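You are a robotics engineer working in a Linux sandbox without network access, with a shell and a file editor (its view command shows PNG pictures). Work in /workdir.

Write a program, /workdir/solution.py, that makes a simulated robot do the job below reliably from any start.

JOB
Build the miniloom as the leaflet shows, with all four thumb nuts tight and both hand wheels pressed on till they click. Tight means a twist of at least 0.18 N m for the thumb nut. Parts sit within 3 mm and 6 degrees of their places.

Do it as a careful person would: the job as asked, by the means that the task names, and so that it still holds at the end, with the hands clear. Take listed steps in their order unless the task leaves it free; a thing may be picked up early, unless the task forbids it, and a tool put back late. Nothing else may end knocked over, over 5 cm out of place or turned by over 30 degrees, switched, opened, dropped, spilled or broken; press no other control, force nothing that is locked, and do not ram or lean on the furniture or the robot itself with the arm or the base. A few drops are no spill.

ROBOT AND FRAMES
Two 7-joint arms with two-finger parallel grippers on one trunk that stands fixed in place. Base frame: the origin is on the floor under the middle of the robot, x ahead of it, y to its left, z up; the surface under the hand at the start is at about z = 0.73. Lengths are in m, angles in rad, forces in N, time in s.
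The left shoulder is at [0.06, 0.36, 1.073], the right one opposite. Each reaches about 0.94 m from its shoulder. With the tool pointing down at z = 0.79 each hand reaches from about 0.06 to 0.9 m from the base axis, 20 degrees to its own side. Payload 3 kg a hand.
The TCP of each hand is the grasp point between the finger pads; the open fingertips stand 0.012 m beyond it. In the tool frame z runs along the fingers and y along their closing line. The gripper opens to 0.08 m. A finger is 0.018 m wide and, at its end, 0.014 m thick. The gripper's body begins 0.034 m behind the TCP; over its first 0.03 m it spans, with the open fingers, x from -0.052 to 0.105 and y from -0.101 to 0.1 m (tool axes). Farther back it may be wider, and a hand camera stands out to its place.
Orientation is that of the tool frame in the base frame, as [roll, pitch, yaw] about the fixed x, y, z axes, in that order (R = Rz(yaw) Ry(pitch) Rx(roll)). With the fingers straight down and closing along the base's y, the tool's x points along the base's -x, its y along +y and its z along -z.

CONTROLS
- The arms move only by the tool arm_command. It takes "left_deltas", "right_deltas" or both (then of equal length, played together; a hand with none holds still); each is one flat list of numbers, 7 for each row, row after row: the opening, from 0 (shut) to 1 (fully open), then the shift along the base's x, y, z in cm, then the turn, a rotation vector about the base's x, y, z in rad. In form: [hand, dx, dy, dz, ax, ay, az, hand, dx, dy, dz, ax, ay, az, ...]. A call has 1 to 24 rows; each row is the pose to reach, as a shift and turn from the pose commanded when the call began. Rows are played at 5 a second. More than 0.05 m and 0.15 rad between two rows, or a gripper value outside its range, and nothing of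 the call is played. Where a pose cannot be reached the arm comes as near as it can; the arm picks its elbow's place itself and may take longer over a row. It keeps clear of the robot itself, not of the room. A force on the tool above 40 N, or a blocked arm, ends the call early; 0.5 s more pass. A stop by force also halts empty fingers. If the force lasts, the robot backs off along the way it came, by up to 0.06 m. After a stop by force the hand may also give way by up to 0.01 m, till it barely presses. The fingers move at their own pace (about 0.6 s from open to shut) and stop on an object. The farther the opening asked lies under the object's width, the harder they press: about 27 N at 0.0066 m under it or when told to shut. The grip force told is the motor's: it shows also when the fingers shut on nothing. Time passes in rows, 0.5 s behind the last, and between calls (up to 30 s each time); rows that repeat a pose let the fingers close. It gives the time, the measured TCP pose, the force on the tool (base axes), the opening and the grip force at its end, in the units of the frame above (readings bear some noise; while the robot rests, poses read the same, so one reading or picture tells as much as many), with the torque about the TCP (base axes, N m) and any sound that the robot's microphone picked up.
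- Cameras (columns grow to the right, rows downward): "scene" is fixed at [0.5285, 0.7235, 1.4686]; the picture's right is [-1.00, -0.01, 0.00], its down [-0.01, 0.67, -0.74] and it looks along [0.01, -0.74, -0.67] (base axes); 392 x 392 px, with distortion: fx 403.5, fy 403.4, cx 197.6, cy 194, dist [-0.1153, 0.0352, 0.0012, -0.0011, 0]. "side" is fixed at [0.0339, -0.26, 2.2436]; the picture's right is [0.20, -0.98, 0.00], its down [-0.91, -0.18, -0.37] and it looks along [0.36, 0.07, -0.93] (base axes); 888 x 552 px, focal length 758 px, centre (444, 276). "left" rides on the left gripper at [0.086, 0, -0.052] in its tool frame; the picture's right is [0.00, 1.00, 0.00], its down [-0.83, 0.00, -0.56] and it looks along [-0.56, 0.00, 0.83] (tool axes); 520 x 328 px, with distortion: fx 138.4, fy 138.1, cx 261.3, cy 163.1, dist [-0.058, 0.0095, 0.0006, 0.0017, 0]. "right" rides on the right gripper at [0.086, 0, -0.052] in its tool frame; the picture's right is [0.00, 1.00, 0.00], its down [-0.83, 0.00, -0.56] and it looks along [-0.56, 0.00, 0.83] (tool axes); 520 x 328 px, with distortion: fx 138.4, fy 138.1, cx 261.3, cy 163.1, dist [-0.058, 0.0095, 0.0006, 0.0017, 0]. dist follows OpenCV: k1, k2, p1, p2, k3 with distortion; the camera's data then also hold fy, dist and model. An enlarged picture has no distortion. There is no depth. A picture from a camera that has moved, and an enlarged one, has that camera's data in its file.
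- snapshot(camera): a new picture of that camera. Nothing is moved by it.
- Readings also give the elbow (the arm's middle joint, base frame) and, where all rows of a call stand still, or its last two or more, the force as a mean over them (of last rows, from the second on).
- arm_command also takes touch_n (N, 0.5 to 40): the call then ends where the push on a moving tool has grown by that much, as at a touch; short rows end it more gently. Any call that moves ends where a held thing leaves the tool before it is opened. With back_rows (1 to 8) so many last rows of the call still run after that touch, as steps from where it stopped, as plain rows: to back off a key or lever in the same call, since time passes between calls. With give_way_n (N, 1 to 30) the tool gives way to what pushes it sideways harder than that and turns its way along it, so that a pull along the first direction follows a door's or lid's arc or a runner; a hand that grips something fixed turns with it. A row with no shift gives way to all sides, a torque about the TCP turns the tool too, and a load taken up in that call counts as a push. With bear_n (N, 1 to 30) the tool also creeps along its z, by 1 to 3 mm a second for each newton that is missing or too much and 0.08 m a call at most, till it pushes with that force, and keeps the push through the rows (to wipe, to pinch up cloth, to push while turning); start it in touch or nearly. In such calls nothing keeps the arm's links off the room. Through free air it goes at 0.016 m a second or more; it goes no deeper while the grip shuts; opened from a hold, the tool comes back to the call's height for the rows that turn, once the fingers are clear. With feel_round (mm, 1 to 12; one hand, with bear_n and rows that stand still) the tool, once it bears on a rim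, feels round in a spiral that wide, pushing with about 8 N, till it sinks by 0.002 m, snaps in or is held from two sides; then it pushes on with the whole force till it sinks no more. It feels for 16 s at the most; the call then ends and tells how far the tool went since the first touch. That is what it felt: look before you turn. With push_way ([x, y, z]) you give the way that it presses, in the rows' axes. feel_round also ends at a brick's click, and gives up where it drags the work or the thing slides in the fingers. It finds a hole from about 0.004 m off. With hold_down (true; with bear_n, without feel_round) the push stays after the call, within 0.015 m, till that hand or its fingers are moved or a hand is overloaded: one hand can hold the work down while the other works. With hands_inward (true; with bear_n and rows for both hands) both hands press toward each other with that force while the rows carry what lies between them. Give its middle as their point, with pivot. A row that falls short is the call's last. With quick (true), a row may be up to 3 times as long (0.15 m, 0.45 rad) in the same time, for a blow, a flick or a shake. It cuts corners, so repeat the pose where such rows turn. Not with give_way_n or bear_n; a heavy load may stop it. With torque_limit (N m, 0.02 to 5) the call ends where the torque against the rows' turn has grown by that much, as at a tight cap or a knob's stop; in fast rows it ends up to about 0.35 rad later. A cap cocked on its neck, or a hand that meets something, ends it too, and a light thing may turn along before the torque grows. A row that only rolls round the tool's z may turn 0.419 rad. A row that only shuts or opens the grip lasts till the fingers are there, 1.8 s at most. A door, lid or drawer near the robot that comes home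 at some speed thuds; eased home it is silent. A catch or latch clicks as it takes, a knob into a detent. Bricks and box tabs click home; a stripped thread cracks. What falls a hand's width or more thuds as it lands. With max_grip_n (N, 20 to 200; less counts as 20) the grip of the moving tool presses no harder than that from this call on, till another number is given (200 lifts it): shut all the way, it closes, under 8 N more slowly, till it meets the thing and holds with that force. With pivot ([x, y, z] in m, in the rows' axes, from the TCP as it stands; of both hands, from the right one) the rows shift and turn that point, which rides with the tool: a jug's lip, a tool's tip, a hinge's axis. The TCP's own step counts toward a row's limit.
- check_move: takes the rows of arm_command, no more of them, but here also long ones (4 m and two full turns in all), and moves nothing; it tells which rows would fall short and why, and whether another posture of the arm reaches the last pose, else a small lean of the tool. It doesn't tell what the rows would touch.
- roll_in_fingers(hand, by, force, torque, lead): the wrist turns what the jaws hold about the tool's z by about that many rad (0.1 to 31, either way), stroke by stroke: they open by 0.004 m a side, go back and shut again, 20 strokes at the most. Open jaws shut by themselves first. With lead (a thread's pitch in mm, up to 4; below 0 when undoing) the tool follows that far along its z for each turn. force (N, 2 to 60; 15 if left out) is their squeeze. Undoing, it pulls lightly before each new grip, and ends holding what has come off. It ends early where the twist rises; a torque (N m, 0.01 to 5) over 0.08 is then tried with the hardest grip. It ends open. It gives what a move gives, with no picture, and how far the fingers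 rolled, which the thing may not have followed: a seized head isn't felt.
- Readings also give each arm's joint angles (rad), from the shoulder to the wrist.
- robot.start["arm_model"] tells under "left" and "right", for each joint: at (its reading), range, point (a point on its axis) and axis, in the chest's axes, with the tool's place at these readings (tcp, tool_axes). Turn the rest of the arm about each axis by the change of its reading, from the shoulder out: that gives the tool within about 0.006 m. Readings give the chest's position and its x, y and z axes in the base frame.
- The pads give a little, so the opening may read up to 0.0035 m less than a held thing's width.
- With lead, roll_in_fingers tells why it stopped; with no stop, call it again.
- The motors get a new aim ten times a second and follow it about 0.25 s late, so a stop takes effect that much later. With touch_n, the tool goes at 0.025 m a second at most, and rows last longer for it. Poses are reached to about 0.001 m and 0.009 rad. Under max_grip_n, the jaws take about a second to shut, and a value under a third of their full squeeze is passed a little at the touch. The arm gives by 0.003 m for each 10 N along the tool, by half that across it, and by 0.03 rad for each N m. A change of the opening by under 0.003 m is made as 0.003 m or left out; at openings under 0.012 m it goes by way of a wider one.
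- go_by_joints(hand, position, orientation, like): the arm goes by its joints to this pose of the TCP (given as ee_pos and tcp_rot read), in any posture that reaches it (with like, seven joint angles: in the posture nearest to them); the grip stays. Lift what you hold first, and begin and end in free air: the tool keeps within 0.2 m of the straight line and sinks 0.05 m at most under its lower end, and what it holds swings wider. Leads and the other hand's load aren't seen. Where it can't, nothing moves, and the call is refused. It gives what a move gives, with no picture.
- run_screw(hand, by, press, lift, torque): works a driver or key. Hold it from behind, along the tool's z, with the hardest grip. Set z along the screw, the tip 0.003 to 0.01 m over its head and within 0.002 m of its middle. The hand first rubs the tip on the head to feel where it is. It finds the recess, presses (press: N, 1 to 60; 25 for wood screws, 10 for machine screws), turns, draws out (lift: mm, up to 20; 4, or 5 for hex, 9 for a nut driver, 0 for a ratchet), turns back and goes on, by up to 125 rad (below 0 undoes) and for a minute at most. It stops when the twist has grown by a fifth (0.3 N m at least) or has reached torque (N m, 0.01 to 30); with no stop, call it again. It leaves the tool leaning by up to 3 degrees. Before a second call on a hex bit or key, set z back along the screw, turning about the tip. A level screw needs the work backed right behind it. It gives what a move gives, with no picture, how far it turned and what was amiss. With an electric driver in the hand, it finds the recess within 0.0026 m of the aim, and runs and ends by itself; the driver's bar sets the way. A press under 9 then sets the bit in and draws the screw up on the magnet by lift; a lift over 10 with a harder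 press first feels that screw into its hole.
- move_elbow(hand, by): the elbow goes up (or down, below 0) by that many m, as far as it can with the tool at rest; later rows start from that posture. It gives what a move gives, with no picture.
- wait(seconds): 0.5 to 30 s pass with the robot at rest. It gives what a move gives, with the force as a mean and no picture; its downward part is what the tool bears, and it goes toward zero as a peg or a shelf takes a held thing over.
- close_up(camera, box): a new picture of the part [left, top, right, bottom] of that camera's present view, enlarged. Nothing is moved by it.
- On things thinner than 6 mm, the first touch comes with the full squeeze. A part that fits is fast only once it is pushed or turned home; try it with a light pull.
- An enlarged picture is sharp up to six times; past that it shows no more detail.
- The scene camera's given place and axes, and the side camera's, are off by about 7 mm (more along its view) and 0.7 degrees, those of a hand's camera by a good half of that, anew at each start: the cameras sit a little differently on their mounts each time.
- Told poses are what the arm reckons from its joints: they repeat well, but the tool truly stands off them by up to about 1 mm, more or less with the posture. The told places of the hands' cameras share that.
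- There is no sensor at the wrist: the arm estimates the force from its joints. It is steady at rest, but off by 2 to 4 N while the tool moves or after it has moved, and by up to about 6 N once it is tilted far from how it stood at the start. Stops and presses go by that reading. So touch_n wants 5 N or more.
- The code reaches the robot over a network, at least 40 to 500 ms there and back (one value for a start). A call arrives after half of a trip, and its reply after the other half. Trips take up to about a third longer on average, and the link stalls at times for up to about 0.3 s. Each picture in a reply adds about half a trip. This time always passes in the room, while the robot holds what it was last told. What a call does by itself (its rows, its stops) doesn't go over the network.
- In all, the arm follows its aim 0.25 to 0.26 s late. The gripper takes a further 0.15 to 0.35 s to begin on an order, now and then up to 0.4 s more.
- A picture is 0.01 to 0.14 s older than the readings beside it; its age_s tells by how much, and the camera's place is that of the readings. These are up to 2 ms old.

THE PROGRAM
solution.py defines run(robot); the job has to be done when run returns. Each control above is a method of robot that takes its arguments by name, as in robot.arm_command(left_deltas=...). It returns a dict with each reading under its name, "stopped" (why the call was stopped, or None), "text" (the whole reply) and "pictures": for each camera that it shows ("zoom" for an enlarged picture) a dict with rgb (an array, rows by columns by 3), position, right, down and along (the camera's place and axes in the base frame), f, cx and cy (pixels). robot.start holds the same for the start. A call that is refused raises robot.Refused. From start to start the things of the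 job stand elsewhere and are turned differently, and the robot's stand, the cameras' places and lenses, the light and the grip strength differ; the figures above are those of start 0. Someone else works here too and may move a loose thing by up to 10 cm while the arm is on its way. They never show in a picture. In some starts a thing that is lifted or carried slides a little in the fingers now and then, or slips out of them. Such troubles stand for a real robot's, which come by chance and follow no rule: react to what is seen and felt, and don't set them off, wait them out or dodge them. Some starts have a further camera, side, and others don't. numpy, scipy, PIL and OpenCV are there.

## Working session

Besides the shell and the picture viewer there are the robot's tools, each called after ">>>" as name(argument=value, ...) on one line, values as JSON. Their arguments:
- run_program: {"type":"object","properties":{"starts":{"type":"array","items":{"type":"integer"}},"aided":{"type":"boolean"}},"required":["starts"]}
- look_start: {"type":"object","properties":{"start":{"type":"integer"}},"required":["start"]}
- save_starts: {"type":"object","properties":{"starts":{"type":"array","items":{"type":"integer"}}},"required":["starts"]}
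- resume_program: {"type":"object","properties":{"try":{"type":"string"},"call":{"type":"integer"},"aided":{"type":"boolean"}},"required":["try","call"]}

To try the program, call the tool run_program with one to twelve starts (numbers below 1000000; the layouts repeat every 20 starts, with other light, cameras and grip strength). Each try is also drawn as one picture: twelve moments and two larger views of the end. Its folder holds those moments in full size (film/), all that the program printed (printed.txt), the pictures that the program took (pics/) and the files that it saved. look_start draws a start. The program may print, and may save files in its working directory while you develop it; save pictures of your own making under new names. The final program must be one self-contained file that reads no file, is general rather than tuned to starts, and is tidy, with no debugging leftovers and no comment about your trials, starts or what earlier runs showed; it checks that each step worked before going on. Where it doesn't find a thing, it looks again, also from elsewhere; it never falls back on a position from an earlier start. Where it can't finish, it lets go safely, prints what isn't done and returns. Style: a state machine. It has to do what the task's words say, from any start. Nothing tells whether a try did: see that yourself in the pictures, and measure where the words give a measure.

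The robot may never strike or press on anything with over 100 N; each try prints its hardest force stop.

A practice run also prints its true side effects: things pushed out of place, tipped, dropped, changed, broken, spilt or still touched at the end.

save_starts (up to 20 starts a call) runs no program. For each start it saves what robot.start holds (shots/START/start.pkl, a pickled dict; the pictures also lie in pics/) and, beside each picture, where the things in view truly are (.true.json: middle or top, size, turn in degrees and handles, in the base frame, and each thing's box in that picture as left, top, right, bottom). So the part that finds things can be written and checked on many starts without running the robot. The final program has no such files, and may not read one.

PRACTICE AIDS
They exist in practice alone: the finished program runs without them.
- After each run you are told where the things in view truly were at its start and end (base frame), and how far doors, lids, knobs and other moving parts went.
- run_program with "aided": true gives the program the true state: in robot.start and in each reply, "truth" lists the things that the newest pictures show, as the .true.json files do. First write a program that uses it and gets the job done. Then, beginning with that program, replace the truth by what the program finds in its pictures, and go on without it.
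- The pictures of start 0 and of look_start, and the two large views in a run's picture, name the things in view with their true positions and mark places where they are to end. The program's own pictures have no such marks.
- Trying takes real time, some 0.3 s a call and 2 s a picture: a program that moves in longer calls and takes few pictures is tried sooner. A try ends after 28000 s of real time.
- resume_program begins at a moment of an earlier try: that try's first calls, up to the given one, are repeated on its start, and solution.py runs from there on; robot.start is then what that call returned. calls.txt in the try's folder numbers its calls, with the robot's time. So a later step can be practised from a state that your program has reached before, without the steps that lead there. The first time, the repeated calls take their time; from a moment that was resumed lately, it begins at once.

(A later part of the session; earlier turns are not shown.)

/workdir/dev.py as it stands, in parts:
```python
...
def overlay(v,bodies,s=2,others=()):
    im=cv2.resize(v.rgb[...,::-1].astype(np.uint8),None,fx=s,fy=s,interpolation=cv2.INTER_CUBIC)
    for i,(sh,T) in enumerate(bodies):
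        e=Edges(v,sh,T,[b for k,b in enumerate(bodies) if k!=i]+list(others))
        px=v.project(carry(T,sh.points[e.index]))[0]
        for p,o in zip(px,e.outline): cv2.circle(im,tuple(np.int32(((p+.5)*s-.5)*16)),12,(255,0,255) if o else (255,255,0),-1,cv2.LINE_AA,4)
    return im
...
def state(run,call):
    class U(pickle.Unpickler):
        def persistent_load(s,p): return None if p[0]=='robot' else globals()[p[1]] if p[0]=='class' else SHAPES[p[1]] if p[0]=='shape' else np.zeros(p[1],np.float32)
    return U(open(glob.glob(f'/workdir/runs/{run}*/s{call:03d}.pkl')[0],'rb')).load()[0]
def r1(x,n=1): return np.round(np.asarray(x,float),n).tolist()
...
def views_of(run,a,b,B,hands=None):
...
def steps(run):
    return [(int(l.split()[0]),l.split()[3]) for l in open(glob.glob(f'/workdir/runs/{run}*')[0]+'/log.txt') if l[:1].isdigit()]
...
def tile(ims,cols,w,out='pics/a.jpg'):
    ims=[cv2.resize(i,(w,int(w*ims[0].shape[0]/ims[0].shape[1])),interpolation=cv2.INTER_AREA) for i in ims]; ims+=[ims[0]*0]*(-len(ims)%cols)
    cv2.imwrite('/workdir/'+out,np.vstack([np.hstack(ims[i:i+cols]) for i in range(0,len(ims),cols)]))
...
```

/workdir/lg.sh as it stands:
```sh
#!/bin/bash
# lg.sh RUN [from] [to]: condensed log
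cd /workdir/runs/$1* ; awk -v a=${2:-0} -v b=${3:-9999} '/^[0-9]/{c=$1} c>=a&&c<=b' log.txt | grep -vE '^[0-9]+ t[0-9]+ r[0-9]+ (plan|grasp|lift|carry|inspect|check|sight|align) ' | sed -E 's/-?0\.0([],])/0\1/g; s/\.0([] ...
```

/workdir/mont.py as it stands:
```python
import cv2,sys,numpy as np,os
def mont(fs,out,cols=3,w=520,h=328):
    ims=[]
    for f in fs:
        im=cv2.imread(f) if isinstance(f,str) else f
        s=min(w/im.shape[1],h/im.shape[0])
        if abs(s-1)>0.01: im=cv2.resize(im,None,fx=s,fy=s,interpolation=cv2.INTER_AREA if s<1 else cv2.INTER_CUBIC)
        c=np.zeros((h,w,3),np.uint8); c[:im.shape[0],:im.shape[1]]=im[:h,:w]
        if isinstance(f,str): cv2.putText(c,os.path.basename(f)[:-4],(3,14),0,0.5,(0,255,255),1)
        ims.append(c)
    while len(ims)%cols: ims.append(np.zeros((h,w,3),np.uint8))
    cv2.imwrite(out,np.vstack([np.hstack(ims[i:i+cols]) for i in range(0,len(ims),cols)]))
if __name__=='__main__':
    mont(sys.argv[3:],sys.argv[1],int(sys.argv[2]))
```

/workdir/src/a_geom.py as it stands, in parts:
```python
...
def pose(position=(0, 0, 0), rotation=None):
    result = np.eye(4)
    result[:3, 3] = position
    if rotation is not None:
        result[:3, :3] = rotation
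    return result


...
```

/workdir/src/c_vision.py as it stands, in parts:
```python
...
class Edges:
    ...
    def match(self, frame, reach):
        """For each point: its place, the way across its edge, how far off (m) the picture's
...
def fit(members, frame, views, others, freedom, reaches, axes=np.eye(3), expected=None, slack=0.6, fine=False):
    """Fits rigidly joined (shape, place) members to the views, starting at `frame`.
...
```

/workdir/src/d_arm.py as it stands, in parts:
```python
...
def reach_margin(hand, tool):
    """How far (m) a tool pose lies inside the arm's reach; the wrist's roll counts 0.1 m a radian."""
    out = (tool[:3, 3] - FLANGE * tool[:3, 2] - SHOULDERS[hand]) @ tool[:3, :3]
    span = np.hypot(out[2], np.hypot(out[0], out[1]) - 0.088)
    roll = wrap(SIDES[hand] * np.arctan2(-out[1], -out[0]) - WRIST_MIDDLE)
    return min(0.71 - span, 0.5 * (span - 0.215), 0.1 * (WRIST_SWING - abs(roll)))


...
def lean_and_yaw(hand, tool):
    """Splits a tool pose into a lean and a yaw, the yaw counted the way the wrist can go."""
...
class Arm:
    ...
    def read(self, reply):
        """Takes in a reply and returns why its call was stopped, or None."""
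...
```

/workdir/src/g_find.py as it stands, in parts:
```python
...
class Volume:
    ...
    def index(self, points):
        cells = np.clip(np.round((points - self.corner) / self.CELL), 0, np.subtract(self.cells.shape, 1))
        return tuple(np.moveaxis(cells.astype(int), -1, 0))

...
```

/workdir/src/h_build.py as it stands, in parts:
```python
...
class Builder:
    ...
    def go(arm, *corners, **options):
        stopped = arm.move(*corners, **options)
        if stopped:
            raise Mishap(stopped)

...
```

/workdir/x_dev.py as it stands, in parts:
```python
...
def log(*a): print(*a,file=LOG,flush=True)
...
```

```bash
cd /workdir; grep -n "approach ==" runs/034_start123/log.txt | tail -12 | cut -c1-150; ./lg.sh 034_start123 640 800 | head -120
```

```text
362:552 t1029 r1392 approach == left nut mid 0 pitch 0 cost 1.4 from [-79.0, -349.0, -14.0] to [108.0, 90.0, 94.0] 
414:645 t1211 r1738 approach == right wheel mid -6 pitch -30 cost 1.4 from [-155.0, 378.0, 11.0] to [-66.0, -109.0, 46.0] 
418:652 t1223 r1745 approach == right wheel mid -5 pitch -37 cost 1.5 from [-155.0, 378.0, 11.0] to [-66.0, -109.0, 46.0] 
422:657 t1226 r1746 approach == right wheel mid -6 pitch -29 cost 1.7 from [-155.0, 378.0, 11.0] to [-66.0, -109.0, 46.0] 
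426:661 t1228 r1747 approach == right wheel mid -5 pitch -36 cost 1.8 from [-155.0, 378.0, 11.0] to [-66.0, -109.0, 46.0] 
430:665 t1230 r1749 approach == right wheel mid -6 pitch -29 cost 1.8 from [-155.0, 378.0, 11.0] to [-66.0, -109.0, 46.0] 
453:703 t1293 r1897 approach == right wheel mid -5 pitch -34 cost 3.2 from [-155.0, -392.0, 11.0] to [66.0, -106.0, 46.0] 
459:710 t1306 r1904 approach == right wheel mid 1 pitch 60 cost 5.0 from [-155.0, -392.0, 11.0] to [66.0, -106.0, 46.0] 
464:717 t1322 r1912 approach == right wheel mid 3 pitch 51 cost 5.0 from [-155.0, -392.0, 11.0] to [66.0, -106.0, 46.0] 
468:722 t1325 r1914 approach == right wheel mid 2 pitch 59 cost 5.2 from [-155.0, -392.0, 11.0] to [66.0, -106.0, 46.0] 
472:727 t1328 r1918 approach == right wheel mid 2 pitch 59 cost 5.5 from [-155.0, -392.0, 11.0] to [66.0, -106.0, 46.0] 
476:732 t1331 r1920 approach == right wheel mid 4 pitch 41 cost 5.5 from [-155.0, -392.0, 11.0] to [66.0, -106.0, 46.0] 
642 t1207 r1736 release short 0.0 err [1.6 -0.2 0 -6.9 3.3 1939.4] F [-0.9 -1.4 2.3] w 36.9 h 0.3 proofs 2 roll -0.2 gf 0.1
   loom [0.96 0.94] 550 [-1.2 -2.1 0.7 -1.1 -0.9 -2.3]
645 t1211 r1738 approach == right wheel mid -6 pitch -30 cost 1.4 from [-155 378 11] to [-66 -109 46] 
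   check: right hand would fall short: row 3 5 (row 3: the arm would meet the other arm; short by 0.047 m and 0.07 rad; no clear posture reaches the last pose from here; 
   check: right hand would fall short: row 4 (row 4: the arm would meet the robot's body; short by 0.036 m and 0.0 rad; no clear posture reaches the last pose from here; 
652 t1223 r1745 approach == right wheel mid -5 pitch -37 cost 1.5 from [-155 378 11] to [-66 -109 46] 
   check: right hand would fall short: row 4 (row 4: the arm would meet the robot's body; short by 0.047 m and 0.0 rad; no clear posture reaches the last pose from here; 
   check: right hand would fall short: row 4 (row 4: the arm would meet the robot's body; short by 0.048 m and 0.0 rad; no clear posture reaches the last pose from here; 
657 t1226 r1746 approach == right wheel mid -6 pitch -29 cost 1.7 from [-155 378 11] to [-66 -109 46] 
   check: right hand would fall short: row 2 3 4 (row 2: the arm would meet the other arm; short by 0.024 m and 0.017 rad; no clear posture reaches the last pose from her
   check: right hand would fall short: row 2 3 4 (row 2: the arm would meet the other arm; short by 0.029 m and 0.0 rad; no clear posture reaches the last pose from here;
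661 t1228 r1747 approach == right wheel mid -5 pitch -36 cost 1.8 from [-155 378 11] to [-66 -109 46] 
   check: right hand would fall short: row 2 3 4 (row 2: the arm would meet the other arm; short by 0.018 m and 0.0 rad; no clear posture reaches the last pose from here;
   check: right hand would fall short: row 2 3 4 (row 2: the arm would meet the other arm; short by 0.021 m and 0.0 rad; no clear posture reaches the last pose from here;
665 t1230 r1749 approach == right wheel mid -6 pitch -29 cost 1.8 from [-155 378 11] to [-66 -109 46] 
   reach: right hand out of reach approached as far as the arm can: row 1
   locate wheel [0.8 0.79 0.88] [1.5 1.9 -0.2 0 0 9.3]
   reach: right hand out of reach approached as far as the arm can: row 1
   reach: right hand out of reach approached as far as the arm can: row 1
   held [0.96 0.94] 100 [-1.4 0.4 -0.2 -0.1 0.3 0]
   loom [0.76 0.71] 244 [0 -0.9 -0.2 0.2 0.1 9.8]
684 t1257 r1771 brace short 33.5 err [-3.3 0 1.9 -6.1 -3.1 -7.8] F [-0.2 0.9 2.6] w 40.8
   held [0.92 0.91] 100 [-0.1 0.5 -0.2 -0.1 1 0]
   loom [0.75 0.7] 253 [-0.2 -0.8 -0.2 0.2 0.2 9.4]
692 t1277 r1821 insert short 15.5 err [-0.5 0 0.6 2 0.5 1.8] F [1.1 -1.1 0.4] w 40.8 q [-0.9 1.1 1.1 2.6 -1.9 0.4 0.2]
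693 t1279 r1835 press short -2.3 err [-0.1 0 -0.2 2 -1.4 0.7] F [-0.2 -1.3 2.6] w 40.8
   heard: heard: snap
698 t1285 r1871 release short -3.8 err [0.4 0 -0.2 -5 0.3 -1.3] F [1.4 2.3 1.4] w 40.8
   loom [0.71 0.63] 433 [0.8 0.7 0 0.3 0.2 0.8]
703 t1293 r1897 approach == right wheel mid -5 pitch -34 cost 3.2 from [-155 -392 11] to [66 -106 46] 
   reach: right hand out of reach approached as far as the arm can: row 1
   stop: stopped in row 7 (right hand): the arm was blocked (forearm on something outside); the commanded pose is now t
709 t1304 r1903 recover  q [-1.6 0.9 1.5 2.9 -0.7 0.4 -0.9]
   stop: stopped in row 2 (right hand): the arm was blocked; the commanded pose is now the measured one
710 t1306 r1904 approach == right wheel mid 1 pitch 60 cost 5.0 from [-155 -392 11] to [66 -106 46] 
   check: right hand would fall short: row 7 (row 7: the arm would meet the robot's body; short by 0.071 m and 0.0 rad; no clear posture reaches the last pose from here; 
   reach: right hand out of reach approached as far as the arm can: row 1
   check: right hand would fall short: row 4 (row 4: the arm would meet the robot's body; short by 0.07 m and 0.0 rad; no clear posture reaches the last pose from here; i
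717 t1322 r1912 approach == right wheel mid 3 pitch 51 cost 5.0 from [-155 -392 11] to [66 -106 46] 
   check: right hand would fall short: row 4 (row 4: the arm would meet the robot's body; short by 0.023 m and 0.0 rad; no clear posture reaches the last pose from here; 
   check: right hand would fall short: row 4 (row 4: the arm would meet the robot's body; short by 0.022 m and 0.0 rad; no clear posture reaches the last pose from here; 
722 t1325 r1914 approach == right wheel mid 2 pitch 59 cost 5.2 from [-155 -392 11] to [66 -106 46] 
   check: right hand would fall short: row 4 (row 4: the arm would meet the robot's body; short by 0.025 m and 0.0 rad; no clear posture reaches the last pose from here; 
   check: right hand would fall short: row 4 (row 4: the arm would meet the robot's body; short by 0.026 m and 0.0 rad; no clear posture reaches the last pose from here; 
727 t1328 r1918 approach == right wheel mid 2 pitch 59 cost 5.5 from [-155 -392 11] to [66 -106 46] 
   check: right hand would fall short: row 3 4 (row 3: joint 4 at its end (1 is at the shoulder); short by 0.039 m and 0.0 rad; no clear posture reaches the last pose fro
   check: right hand would fall short: row 3 4 (row 3: the arm would meet the robot's body; short by 0.022 m and 0.0 rad; no clear posture reaches the last pose from here
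732 t1331 r1920 approach == right wheel mid 4 pitch 41 cost 5.5 from [-155 -392 11] to [66 -106 46] 
   locate wheel [0.68 0.65 0.83] [-0.1 -0.5 0 0 0 -1.6]
   held [0.58 0.43] 96 [5.1 -0.1 -5.1 0.2 -66.5 -0.4]
   loom [0.88 0.85] 285 [0 0 -0.2 0.1 -0.6 1]
746 t1352 r1935 brace short 35.4 err [-0.4 0 7.2 -66.5 -5.1 0.2] F [-0.8 -0.7 1.8] w 40.8
   held [0.7 0.54] 99 [5.2 0.1 -0.1 0.2 154.9 -0.3]
   loom [0.82 0.77] 251 [0.1 0.1 -0.1 0.3 -0.4 0.9]
   held [0.55 0.5] 92 [-5.3 -0.2 -3.6 0 -36.5 -0.1]
   loom [0.86 0.83] 353 [0 -0.3 -0.1 -2.5 0.1 0.6]
   held [0.76 0.6] 88 [-6.2 0.1 10 -0.2 -45.2 0.5]
   loom [0.9 0.89] 457 [0.1 -0.4 -0.1 -3.5 0.5 0.2]
758 t1379 r2026 insert short 14.8 err [0.2 0 0 1.3 0.6 -0.6] F [-0.1 0.5 1.4] w 40.8 q [0.7 0.4 -0.2 2.4 1.7 0.7 0.6]
   stop: stopped in row 6 (right hand): touch
      at [0.4 -10.9 0.1]
   stop: stopped in row 3 (right hand): it sank and bears again or is held from two sides; the commanded pose is now t
   feel: the right tool went since the first touch: [0.0016 0.0112 -0.0032] | hardest press of base trunk or arm so far: 57 N | stops so far: 2 | stopped in row 3 (right 
      at [2 0.1 -3.3]
   held [0.79 0.72] 43 [4.4 -0.4 2.2 0.4 270.4 -0.4]
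   loom [0.91 0.76] 222 [0.1 0.2 -0.1 -0.2 0 4.5]
761 t1387 r2069 recover  q [0.7 0.4 -0.1 2.3 1.7 0.7 0.6]
761 t1387 r2069 withdraw 
   loom [0.92 0.78] 220 [0.1 0.2 -0.1 -0.2 0 4.5]
   reach: right hand out of reach approached as far as the arm can: row 9 (row 9: the arm would meet the other arm; short by 0.011 m and 0.122 rad)
769 t1411 r2099 recover  q [1.1 0.7 0.2 1.7 -0.5 0.3 -2.8]
769 t1411 r2099 withdraw 
   loom [0.92 0.78] 220 [0.1 0.2 -0.1 -0.2 0 4.5]
   reach: right hand out of reach approached as far as the arm can: row 4 (row 4: the arm would meet the other arm; short by 0.024 m and 0.07 rad)
770 t1412 r2101 recover  q [1.1 0.8 0.2 1.7 -0.6 0.2 -2.9]
770 t1412 r2101 withdraw 
   loom [0.92 0.78] 220 [0.1 0.2 -0.1 -0.2 0 4.5]
   reach: right hand out of reach approached as far as the arm can: row 3 (row 3: the arm would meet the other arm; short by 0.025 m and 0.07 rad)
771 t1414 r2102 recover  q [1.1 0.8 0.2 1.7 -0.6 0.2 -2.9]
771 t1414 r2102 withdraw 
771 t1414 r2102 finish short 51.9 err [6.2 0 110.1 29.8 77.3 -131.4] F [-0.9 -1.5 1.6] w 40.8
   reach: right hand out of reach approached as far as the arm can: row 9 (row 9: the arm would meet the robot's body; short by 0.006 m and 0.0 rad)
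   reach: right hand out of reach approached as far as the arm can: row 2 (row 2: the arm would meet the other arm; short by 0.029 m and 0.0 rad)
```

```bash
cd /workdir; cat src/e_bench.py; python3 - <<'E'
from dev import *
for c in (698,703,709,710,717):
    B=state('034_start123',c)
    a=B.arm
    print(c,np.round(a.pose[:3,3],4),np.round(a.pose[:3,2],2),round(lean_and_yaw(a.hand,a.pose)[1],2),np.round(a.joints,2), round(reach_margin(a.hand,a.pose),3))
print(B.bench.origin[:3,3])
E
sed -n 698,712p runs/034_start123/calls.txt
```

```text
# ---------------------------------------------------------------- what stands where

class Body:
    """A thing of a known kind at a known pose. It unpacks as (shape, frame)."""

    def __init__(self, kind, frame, seat=None):
        self.kind, self.shape, self.frame, self.seat = kind, SHAPES[kind], frame, seat

    def __iter__(self):
        return iter((self.shape, self.frame))

    @property
    def centre(self):
        return self.frame[:3, 3]

    @property
    def upright(self):
        return self.frame[2, 2] > 0.998

    @property
    def corners(self):
        return carry(self.frame, self.shape.corners)

    @property
    def skin(self):
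        return carry(self.frame, self.shape.skin)

    def off(self, frame):
        """How many mm its ends lie from where they would in that pose."""
        ends = self.shape.corners * X
        return length(carry(frame, ends) - carry(self.frame, ends)).max() / MM


def overlaps(body, others):
    points = body.skin[::3]
    return any(length(other.centre - body.centre) < 5 * MM or length(other.centre - body.centre) < 0.45
               and other.shape.holds(carry(inverse(other.frame), points), 3.5 * MM).any() for other in others)


class Bench:
    """All that is known of the table: the plate, what stays put, and the loose and the fitted parts."""

    def __init__(self, plate):
        self.plate = Body('base', plate)
        self.origin = pose(plate[:3, 3])
        self.fixed = [Body(kind, self.origin @ place) for kind, place in RESTS + SURROUNDINGS]
        self.rests = [(kind, self.origin @ place) for kind, place in RESTING]
        self.loose, self.fitted = [], []
        self.table = Body('table', self.origin @ at(0, 0, -PLATE))
        self.low, self.high = self.table.corners.min(0)[:2], self.table.corners.max(0)[:2]

    def bodies(self, *without):
        return [body for body in [self.plate] + self.fixed + self.fitted + self.loose if body not in without]

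    def move_plate(self, frame):
        self.plate.frame = frame
        for part in self.fitted:
            part.frame = frame @ part.seat

    def seat(self, part, seat):
        part.seat = seat
        self.loose.remove(part)
        self.fitted.append(part)
        self.move_plate(levelled(self.plate.frame))

    def free_seats(self, kind):
        taken = [part.seat[:3, 3] for part in self.fitted if part.kind == kind]
        return [seat for seat in SEATS[kind] if all(length(seat[:3, 3] - place) > 0.03 for place in taken)]

    def next_kind(self):
        return next((kind for kind in SEATS if self.free_seats(kind)), None)

    def unfound(self, kind):
        return len(self.free_seats(kind)) - sum(part.kind == kind for part in self.loose)

    def when_due(self, kind):
        """The bodies that can't be moved aside when it is this kind's turn."""
        earlier = itertools.takewhile(lambda other: other != kind, SEATS)
        return [self.plate] + self.fixed + self.fitted + [
            Body(other, self.plate.frame @ seat) for other in earlier for seat in self.free_seats(other)]

    def over_plate(self, point):
        return (np.abs(carry(inverse(self.plate.frame), point)[:2]) < (0.13, 0.11)).all()


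class Relief:
    """A height map of some bodies, for finding free ground and the height to travel at."""

    CELL = 5 * MM
    CORNER, SIZE = np.array([-0.1, -1.2]), (300, 480)

    def __init__(self, bodies):
        points = np.vstack([body.skin for body in bodies])
        heights = np.full(self.SIZE, TABLE_Z)
        np.maximum.at(heights, self.cells(points), points[:, 2])
        self.heights = ndimage.grey_closing(heights, 4)
        self.padded = np.maximum(ndimage.maximum_filter(heights, 9), TABLE_Z + 0.045)

    def cells(self, points):
        cells = np.clip(np.round((points[..., :2] - self.CORNER) / self.CELL), 0, np.subtract(self.SIZE, 1))
        return cells[..., 0].astype(int), cells[..., 1].astype(int)

    def room(self, floor):
        """For each cell: how far the ground round it is level at that height."""
        return ndimage.distance_transform_edt(np.abs(self.heights - floor) < 2.5 * MM) * self.CELL

    def route(self, hand, start, goal, load=()):
        """The corners of a way up, across and down that clears everything, or None.
        `load` holds the points of what the hand carries, in the tool's frame."""
        points = np.vstack([PALM.skin, fingers(30).skin, fingers(80).skin, *load])
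        routes = []
        for pulls in itertools.product((0, 0.5, 1), repeat=2):
            turns = [shifted(end, X * pull * (np.clip(end[0, 3], 0.45, 0.5) - end[0, 3]))
                     for end, pull in zip((start, goal), pulls)]
            flat = [start] + [corner for corner, pull in zip(turns, pulls) if pull] + [goal]
            height = max(self.height_for(step, points) for step in [start] + through(hand, flat, 0.025))
            corners = [eased(hand, shifted(corner, Z * max(height - corner[2, 3], 0))) for corner in flat]
            least = min(reach_margin(hand, start), reach_margin(hand, goal), 0) - 0.003
            if all(reach_margin(hand, step) > least for step in through(hand, corners, 0.025)[1:]):
                routes.append((height + 0.01 * sum(pulls), corners + [goal]))
                if height < TABLE_Z + 0.25:
                    break
        return min(routes, key=lambda route: route[0])[1] if routes else None

    def height_for(self, tool, points):
        points = carry(tool, points)
        return tool[2, 3] + (self.padded[self.cells(points)] - points[:, 2]).max() + 0.025
698 [ 0.3414 -0.0509  0.7976] [-0.    0.5  -0.87] 1.58 [-0.84  1.13  1.07  2.58 -1.87  0.42  0.21] 0.038
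703 [ 0.3412 -0.0665  0.8527] [-0.    0.5  -0.87] 1.58 [-1.    0.99  1.24  2.7  -1.62  0.4   0.06] 0.024
709 [ 0.3492 -0.1758  0.8861] [-0.12  0.55 -0.83] 1.54 [-1.57  0.85  1.51  2.93 -0.72  0.42 -0.86] 0.01
710 [ 0.3489 -0.1738  0.8896] [-0.12  0.55 -0.83] 1.54 [-1.58  0.8   1.57  2.94 -0.6   0.39 -0.93] 0.01
717 [ 0.4508 -0.2013  0.9702] [-0.    0.86 -0.5 ] -1.56 [ 1.06 -0.23 -1.    2.65  1.15  0.97  0.75] 0.038
[0.40478051 0.06431819 0.74999993]
698 1293.0 s arm_command
699 1293.1 s close_up
700 1297.2 s arm_command
701 1299.0 s go_by_joints
702 1299.0 s check_move
703 1299.1 s check_move
704 1301.2 s move_elbow
705 1304.5 s arm_command
706 1306.2 s arm_command
707 1306.3 s check_move
708 1306.4 s check_move
709 1309.2 s move_elbow
710 1314.1 s arm_command
711 1315.9 s arm_command
712 1322.2 s go_by_joints
```

View /workdir/runs/034_start123/film.png

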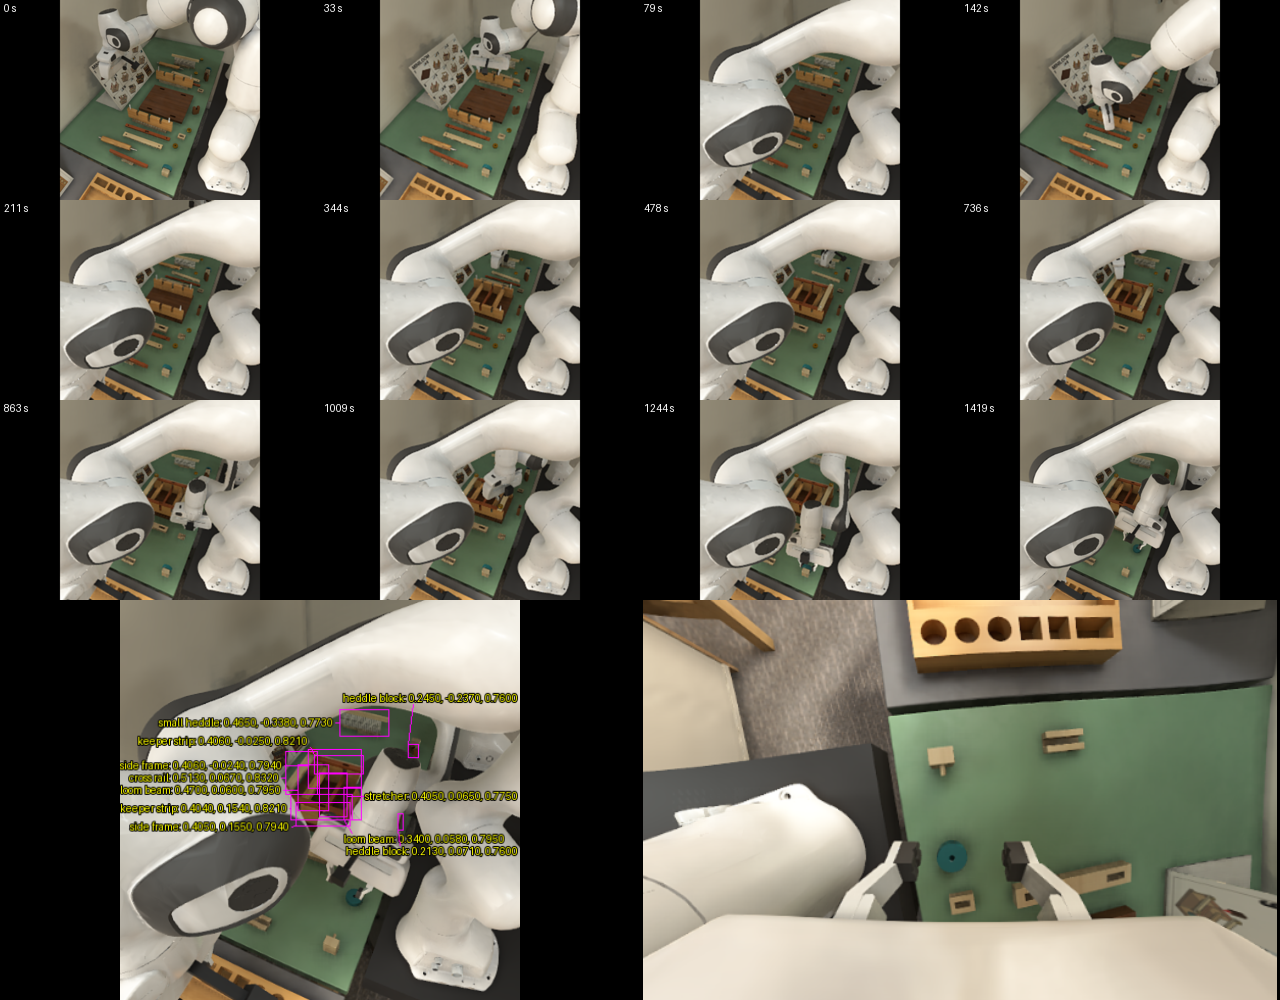

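```bash
cd /workdir; n=$(grep -n "^def fit_held" src/g_find.py | cut -d: -f1); sed -n "$((n-28)),$((n+50))p" src/g_find.py
```

```text
    def attempt(shift):
        start = shifted(plate, shift * MM)
        return fit(members, start, views, others, (spread, spread, 1, 0.2, 0.2, spread / 3),
                   np.geomspace(spread, 1, 6), expected=levelled(start))

    best = attempt(0 * X)
    if best.merit < 1.2:
        rival = max((attempt(far * way) for far in (6, -6, 13, -13) for way in (X, Y)), key=lambda found: found.merit)
        best = rival if rival.merit > best.merit + 0.15 else best
    return best


def find_base(view, known):
    """The base plate as one view gives it, or None."""
    scene = Scene([view], Body('table', pose((0.47, 0.1, TABLE_Z))), known)
    frames = Volume('base', scene.backdrops, (0.2, -0.45), (0.9, 0.4), True).candidates()
    sighting = max((scene.locate('base', start, 20) for frame in frames for start in (frame, pose(frame[:3, 3]))),
                   key=lambda found: found.sure, default=None)
    if sighting is None or sighting.support < 0.4:
        return None
    return levelled(sighting.frame if sighting.frame[0, 0] > 0 else sighting.frame @ at(0, 0, 0, 180))


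def levelled(plate):
    return pose((*plate[:2, 3], TABLE_Z + PLATE * MM), turn(Z * np.arctan2(plate[1, 0], plate[0, 0])))


def fit_held(part, held, tool, views, others):
    """Fits a part in the fingers; `held` is its pose in the tool's frame as last known. If that no longer matches,
    the ways it can slide between the pads are tried. A long part's slide also shows in how wide it looks."""
    def attempt(grip, slide, freedom, reaches, fine=False):
        start = grip @ pose(np.array([slide[0], 0, slide[1]]) * MM, turn(Y * np.radians(slide[2])))
        return fit([(part.shape, held)], start, views, others, freedom, reaches, tool[:3, :3], fine=fine)

    best = kept = attempt(tool, (0, 0, 0), (1.5, 0.7, 1, 0.3, 1, 0.4), (2.5, 2, 1.5, 1, 1))
    while best.merit < 1.5:
        slid = max((attempt(best.frame, slide, (4, 0.5, 3, 0.2, 4, 0.3), (4, 3, 2, 1.5, 1))
                    for slide in itertools.product((0, -6, 6), (0, -5, 7), (0, -5, 5, -11, 11))),
                   key=lambda found: found.merit)
        if slid.merit < best.merit + 0.1:
            break
        best = slid
    if part.kind in LONG_GRIPS:
        if best.weakest < 0.35:
            slid = max((attempt(tool, (*far * held[:3:2, 0], 0), (4, 0.7, 2, 0.2, 2, 0.3), (4, 3, 2, 1.5, 1))
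                        for far in range(-102, 103, 6)), key=lambda found: found.merit)
            best = slid if slid.merit > max(best.merit + 0.3, 1.5) else best
        best = attempt(best.frame, (0, 0, 0), (3, 0.7, 3, 0.3, 4, 0.4), (1.5, 1, 1, 0.7, 0.7), True)
        change = step_between(ALONE, inverse(kept.frame) @ best.frame)
        best = best if (np.abs(change[::2]) > (1.5 * MM, 3 * MM, 0.025)).any() else kept
    best.frame = inverse(tool) @ best.frame @ held
    return best
```

```bash
cd /workdir && python3 - <<'E'
from dev import *
ims=[]
for run,c0,c1,cs in (('034_start123',738,746,746),('034_start123',746,758,758),('034_start123',758,761,761),('034_start143',291,296,296)):
    B=state(run,cs)
    V=views_of(run,c0,c1,B)
    v=V[-1]; tool=v.blockers[0][1]
    ims.append(overlay(v,[(B.job.part.shape,tool@B.held)],1))
    print(len(V),v.rgb.shape)
tile(ims,2,640)
E
```

```text
2 (327, 520, 3)
3 (327, 520, 3)
1 (327, 520, 3)
1 (327, 520, 3)
```

View /workdir/pics/a.jpg

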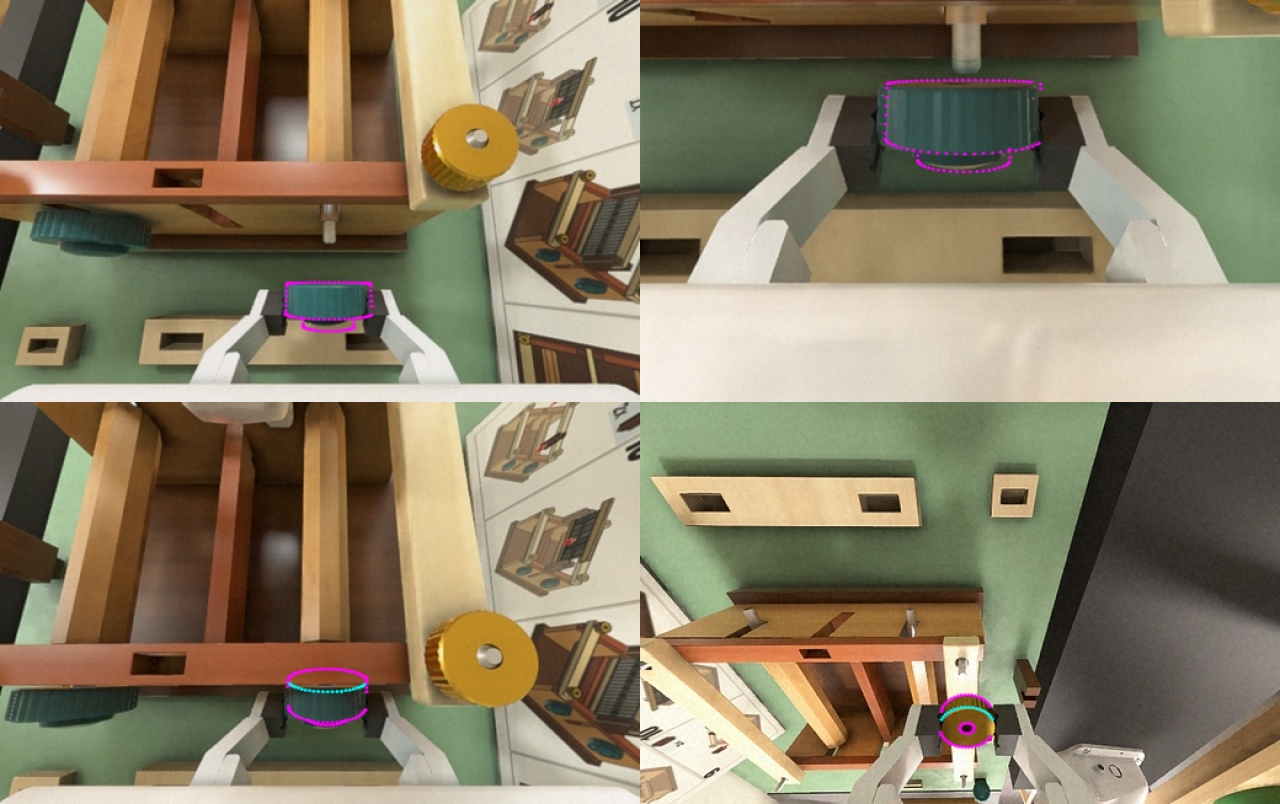

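```bash
cd /workdir && cat > /tmp/hf.py <<'E'
from dev import *
import sys,re
run=sys.argv[1]
S=steps(run)
L=open(glob.glob(f'runs/{run}*')[0]+'/log.txt').read().split('\n')
cur=None; todo=[]
for l in L:
    if l[:1].isdigit():
        cur=(int(l.split()[0]),l.split()[3]); first=True
        if cur[1]=='approach': kind=l.split()[6]
    m=re.match(r'   held \[(.*?)\] (\d+) \[(.*)\]',l)
    if m:
        d=np.array(eval(m[3]))
        if first and (np.abs(d[:3]).max()>3 or abs(d[4])>60) and cur[1] in('sight','align','insert','retry','set_down'): todo.append((cur,kind,l))
        first=False
for (c,n),kind,l in todo:
    nxt=min(a for a,_ in S if a>c); B=state(run,c)
    if B.held is None: continue
    v=views_of(run,c,nxt,B)[0]; tool=v.blockers[0][1]
    k=fit([(B.job.part.shape,B.held)],tool,[v],B.bench.fitted,(1.5, 0.7, 1, 0.3, 1, 0.4), (2.5, 2, 1.5, 1, 1),tool[:3,:3])
    print(run,c,n,kind,'kept',r1([k.quality,k.weakest],2),k.count,l)
E
cat par.sh; ./par.sh /tmp/hf.py $(ls runs | grep -E '^03[34]') 2>&1 | sed 's/, / /g' | sort -k4,4 | cut -c1-150
```

```text
#!/bin/bash
# par.sh script args...: two processes, half the arguments each
export OMP_NUM_THREADS=1 OPENBLAS_NUM_THREADS=1; s=$1; shift; n=$(( ($#+1)/2 ))
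(timeout 560 python3 $s "${@:1:$n}" > /tmp/a 2>&1 & timeout 560 python3 $s "${@:$((n+1))}" > /tmp/b 2>&1; wait); cat /tmp/a /tmp/b
034_start120 552 set_down nut kept [0.83 0.59] 58    held [0.87 0.85] 57 [5.1 -0.1 -4.2 0.2 44.3 -0.1]
```

```bash
cd /workdir && cat /tmp/a /tmp/b | head; ls runs | grep -E '^03[34]' | head -3; sed -i 's/^run=sys.argv\[1\]$/def go(run):/' /tmp/hf.py && python3 - <<'E'
s=open('/tmp/hf.py').read().split('\n')
i=s.index('def go(run):')
open('/tmp/hf.py','w').write('\n'.join(s[:i+1]+['  '+l for l in s[i+1:]])+'\nfor r in sys.argv[1:]: go(r)\n')
E
./par.sh /tmp/hf.py $(ls runs | grep -E '^03[34]') 2>&1 | sed 's/, / /g' | sort -k4,4 | cut -c1-150
```

```text
034_start120 552 set_down nut kept [0.83, 0.59] 58    held [0.87, 0.85] 57 [5.1, -0.1, -4.2, 0.2, 44.3, -0.1]
033_start101
033_start103
033_start107
033_start107 162 retry beam kept [0.31 0.17] 103    held [1.0 0.79] 97 [-1.7 -0.2 7.6 -0.5 -167.2 -3.3]
033_start115 122 sight beam kept [0.92 0.56] 129    held [0.94 0.65] 111 [4.1 0.2 -1.3 0.2 0.6 -2.8]
033_start115 126 align beam kept [0.94 0.21] 116    held [0.94 0.77] 126 [-3.2 0.1 0.3 0.4 1.4 -0.0]
034_start124 151 align beam kept [0.98 0.5] 107    held [0.97 0.5] 103 [5.7 0.0 -0.7 0.3 -3.8 1.5]
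034_start124 184 align beam kept [0.96 0.5] 111    held [0.97 0.5] 116 [-3.6 -0.0 0.1 -0.1 -1.0 1.4]
034_start128 160 set_down beam kept [0.69 0.57] 179    held [0.95 0.9] 188 [-0.4 -0.4 3.8 -2.2 45.0 -0.8]
033_start112 721 sight block kept [0.88 0.6] 77    held [0.96 0.87] 82 [-2.3 1.1 0.7 0.1 -85.0 1.4]
034_start125 731 insert block kept [0.8 0.69] 64    held [0.87 0.85] 67 [2.9 0.2 -1.5 -0.3 77.3 0.2]
034_start125 734 retry block kept [0.61 0.23] 81    held [0.87 0.84] 82 [-3.6 -0.0 1.5 -0.1 -91.3 0.1]
034_start127 816 sight block kept [0.49 0.24] 71    held [0.93 0.71] 70 [0.5 0.8 22.4 -0.7 25.0 1.4]
033_start103 100 sight frame kept [0.41 0.1] 141    held [0.96 0.95] 207 [-0.6 -0.1 19.7 -5.3 1.4 -4.1]
033_start113 64 retry frame kept [0.8 0.45] 157    held [0.95 0.91] 147 [-1.4 -0.1 -4.1 -0.1 -9.6 0.5]
033_start116 57 sight frame kept [0.52 0.32] 151    held [0.97 0.97] 179 [-0.1 -0.1 9.1 -3.0 4.8 7.2]
034_start128 67 retry frame kept [0.75 0.28] 152    held [0.98 0.96] 129 [-1.4 0.0 -5.3 -0.5 -17.7 0.8]
034_start143 86 retry frame kept [0.89 0.31] 142    held [0.99 0.95] 124 [-2.6 -0.5 -4.4 1.0 -14.2 -3.4]
033_start111 856 sight heddle kept [0.8 0.08] 96    held [0.75 0.37] 133 [0.1 -0.4 -6.5 -13.2 83.8 2.7]
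033_start111 859 align heddle kept [0.72 0.23] 137    held [0.89 0.84] 137 [18.1 0.3 1.5 7.5 -124.6 -7.1]
034_start131 855 sight heddle kept [0.93 0.8] 108    held [0.87 0.82] 193 [0.9 -1.2 1.9 -6.4 62.1 -2.5]
034_start147 901 sight heddle kept [0.77 0.71] 138    held [0.8 0.74] 131 [1.0 0.4 -4.6 3.0 -11.9 -3.8]
034_start147 909 align heddle kept [0.72 0.71] 116    held [0.8 0.75] 122 [2.1 0.5 -3.4 1.3 -37.2 -1.7]
033_start103 210 sight keeper kept [0.83 0.57] 158    held [0.95 0.94] 174 [0.3 -1.2 3.2 0.2 58.9 5.6]
033_start103 277 sight keeper kept [0.93 0.91] 93    held [0.96 0.94] 116 [-0.4 -1.0 6.4 1.1 65.7 2.8]
033_start111 204 sight keeper kept [0.71 0.02] 176    held [0.78 0.12] 181 [8.3 -1.1 -1.0 -0.2 -6.3 -3.5]
033_start111 234 retry keeper kept [0.57 0.08] 233    held [0.77 0.52] 195 [-10.3 -1.4 -6.7 2.5 190.0 -14.3]
033_start111 239 set_down keeper kept [0.6 0.37] 199    held [0.83 0.79] 174 [0.3 1.3 -1.9 -2.1 73.3 -18.7]
033_start111 245 set_down keeper kept [0.24 0.05] 188    held [0.89 0.76] 188 [2.3 1.0 14.8 -1.0 189.0 -5.4]
033_start112 197 sight keeper kept [0.7 0.28] 187    held [0.97 0.91] 239 [-0.5 1.3 4.4 -0.7 65.1 -6.4]
033_start107 584 set_down nut kept [0.73 0.51] 52    held [0.9 0.74] 52 [4.8 0.0 -4.9 -0.0 -90.3 -0.0]
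033_start110 375 sight nut kept [0.4 0.32] 54    held [0.92 0.91] 56 [1.9 -0.2 6.3 0.1 14.6 -0.0]
033_start119 465 retry nut kept [0.6 0.49] 62    held [0.86 0.77] 60 [0.1 -0.1 0.5 -0.0 331.9 0.1]
033_start119 469 set_down nut kept [0.85 0.58] 76    held [0.95 0.78] 56 [4.8 0.3 -4.0 -0.7 55.8 0.4]
034_start120 552 set_down nut kept [0.83 0.59] 58    held [0.87 0.85] 57 [5.1 -0.1 -4.2 0.2 44.3 -0.1]
034_start143 291 sight nut kept [0.51 0.43] 56    held [0.9 0.84] 56 [1.2 0.6 -2.1 -0.1 -169.9 -0.0]
034_start143 329 sight nut kept [0.31 0.3] 56    held [0.89 0.83] 60 [5.7 0.1 -0.6 -0.1 81.0 0.0]
034_start143 935 retry nut kept [0.51 0.45] 54    held [0.94 0.79] 62 [-0.2 0.2 -2.5 0.0 -784.3 -0.1]
034_start147 462 set_down nut kept [0.64 0.63] 54    held [0.81 0.73] 60 [7.9 -0.2 -5.3 0.1 125.2 0.1]
033_start110 258 align rail kept [0.66 0.61] 172    held [0.65 0.57] 98 [-2.3 2.2 -10.2 -3.5 -116.1 -17.1]
033_start115 250 sight rail kept [0.97 0.91] 123    held [0.98 0.92] 124 [-3.2 0.2 0.2 -0.2 8.7 5.8]
033_start117 277 sight rail kept [0.32 0.28] 174    held [0.83 0.82] 182 [9.4 0.1 18.6 -5.7 202.1 11.1]
033_start117 280 align rail kept [0.77 0.74] 30    held [0.43 0.4] 180 [-3.8 0.7 -6.1 -3.9 -66.0 -2.6]
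033_start115 101 sight stretcher kept [0.95 0.79] 96    held [0.99 0.87] 109 [0.1 -0.0 3.0 -0.1 76.8 1.3]
034_start131 106 insert stretcher kept [0.58 0.08] 79    held [0.98 0.9] 87 [3.7 0.9 0.5 2.5 58.3 -12.4]
034_start123 743 sight wheel kept [0.51 0.35] 91    held [0.58 0.43] 96 [5.1 -0.1 -5.1 0.2 -66.5 -0.4]
034_start123 751 align wheel kept [0.59 0.43] 92    held [0.7 0.54] 99 [5.2 0.1 -0.1 0.2 154.9 -0.3]
034_start123 758 insert wheel kept [0.6 0.53] 57    held [0.79 0.72] 43 [4.4 -0.4 2.2 0.4 270.4 -0.4]
034_start131 777 sight wheel kept [0.28 0.19] 103    held [0.45 0.37] 99 [6.6 -0.1 -5.7 -0.0 78.9 -0.0]
```

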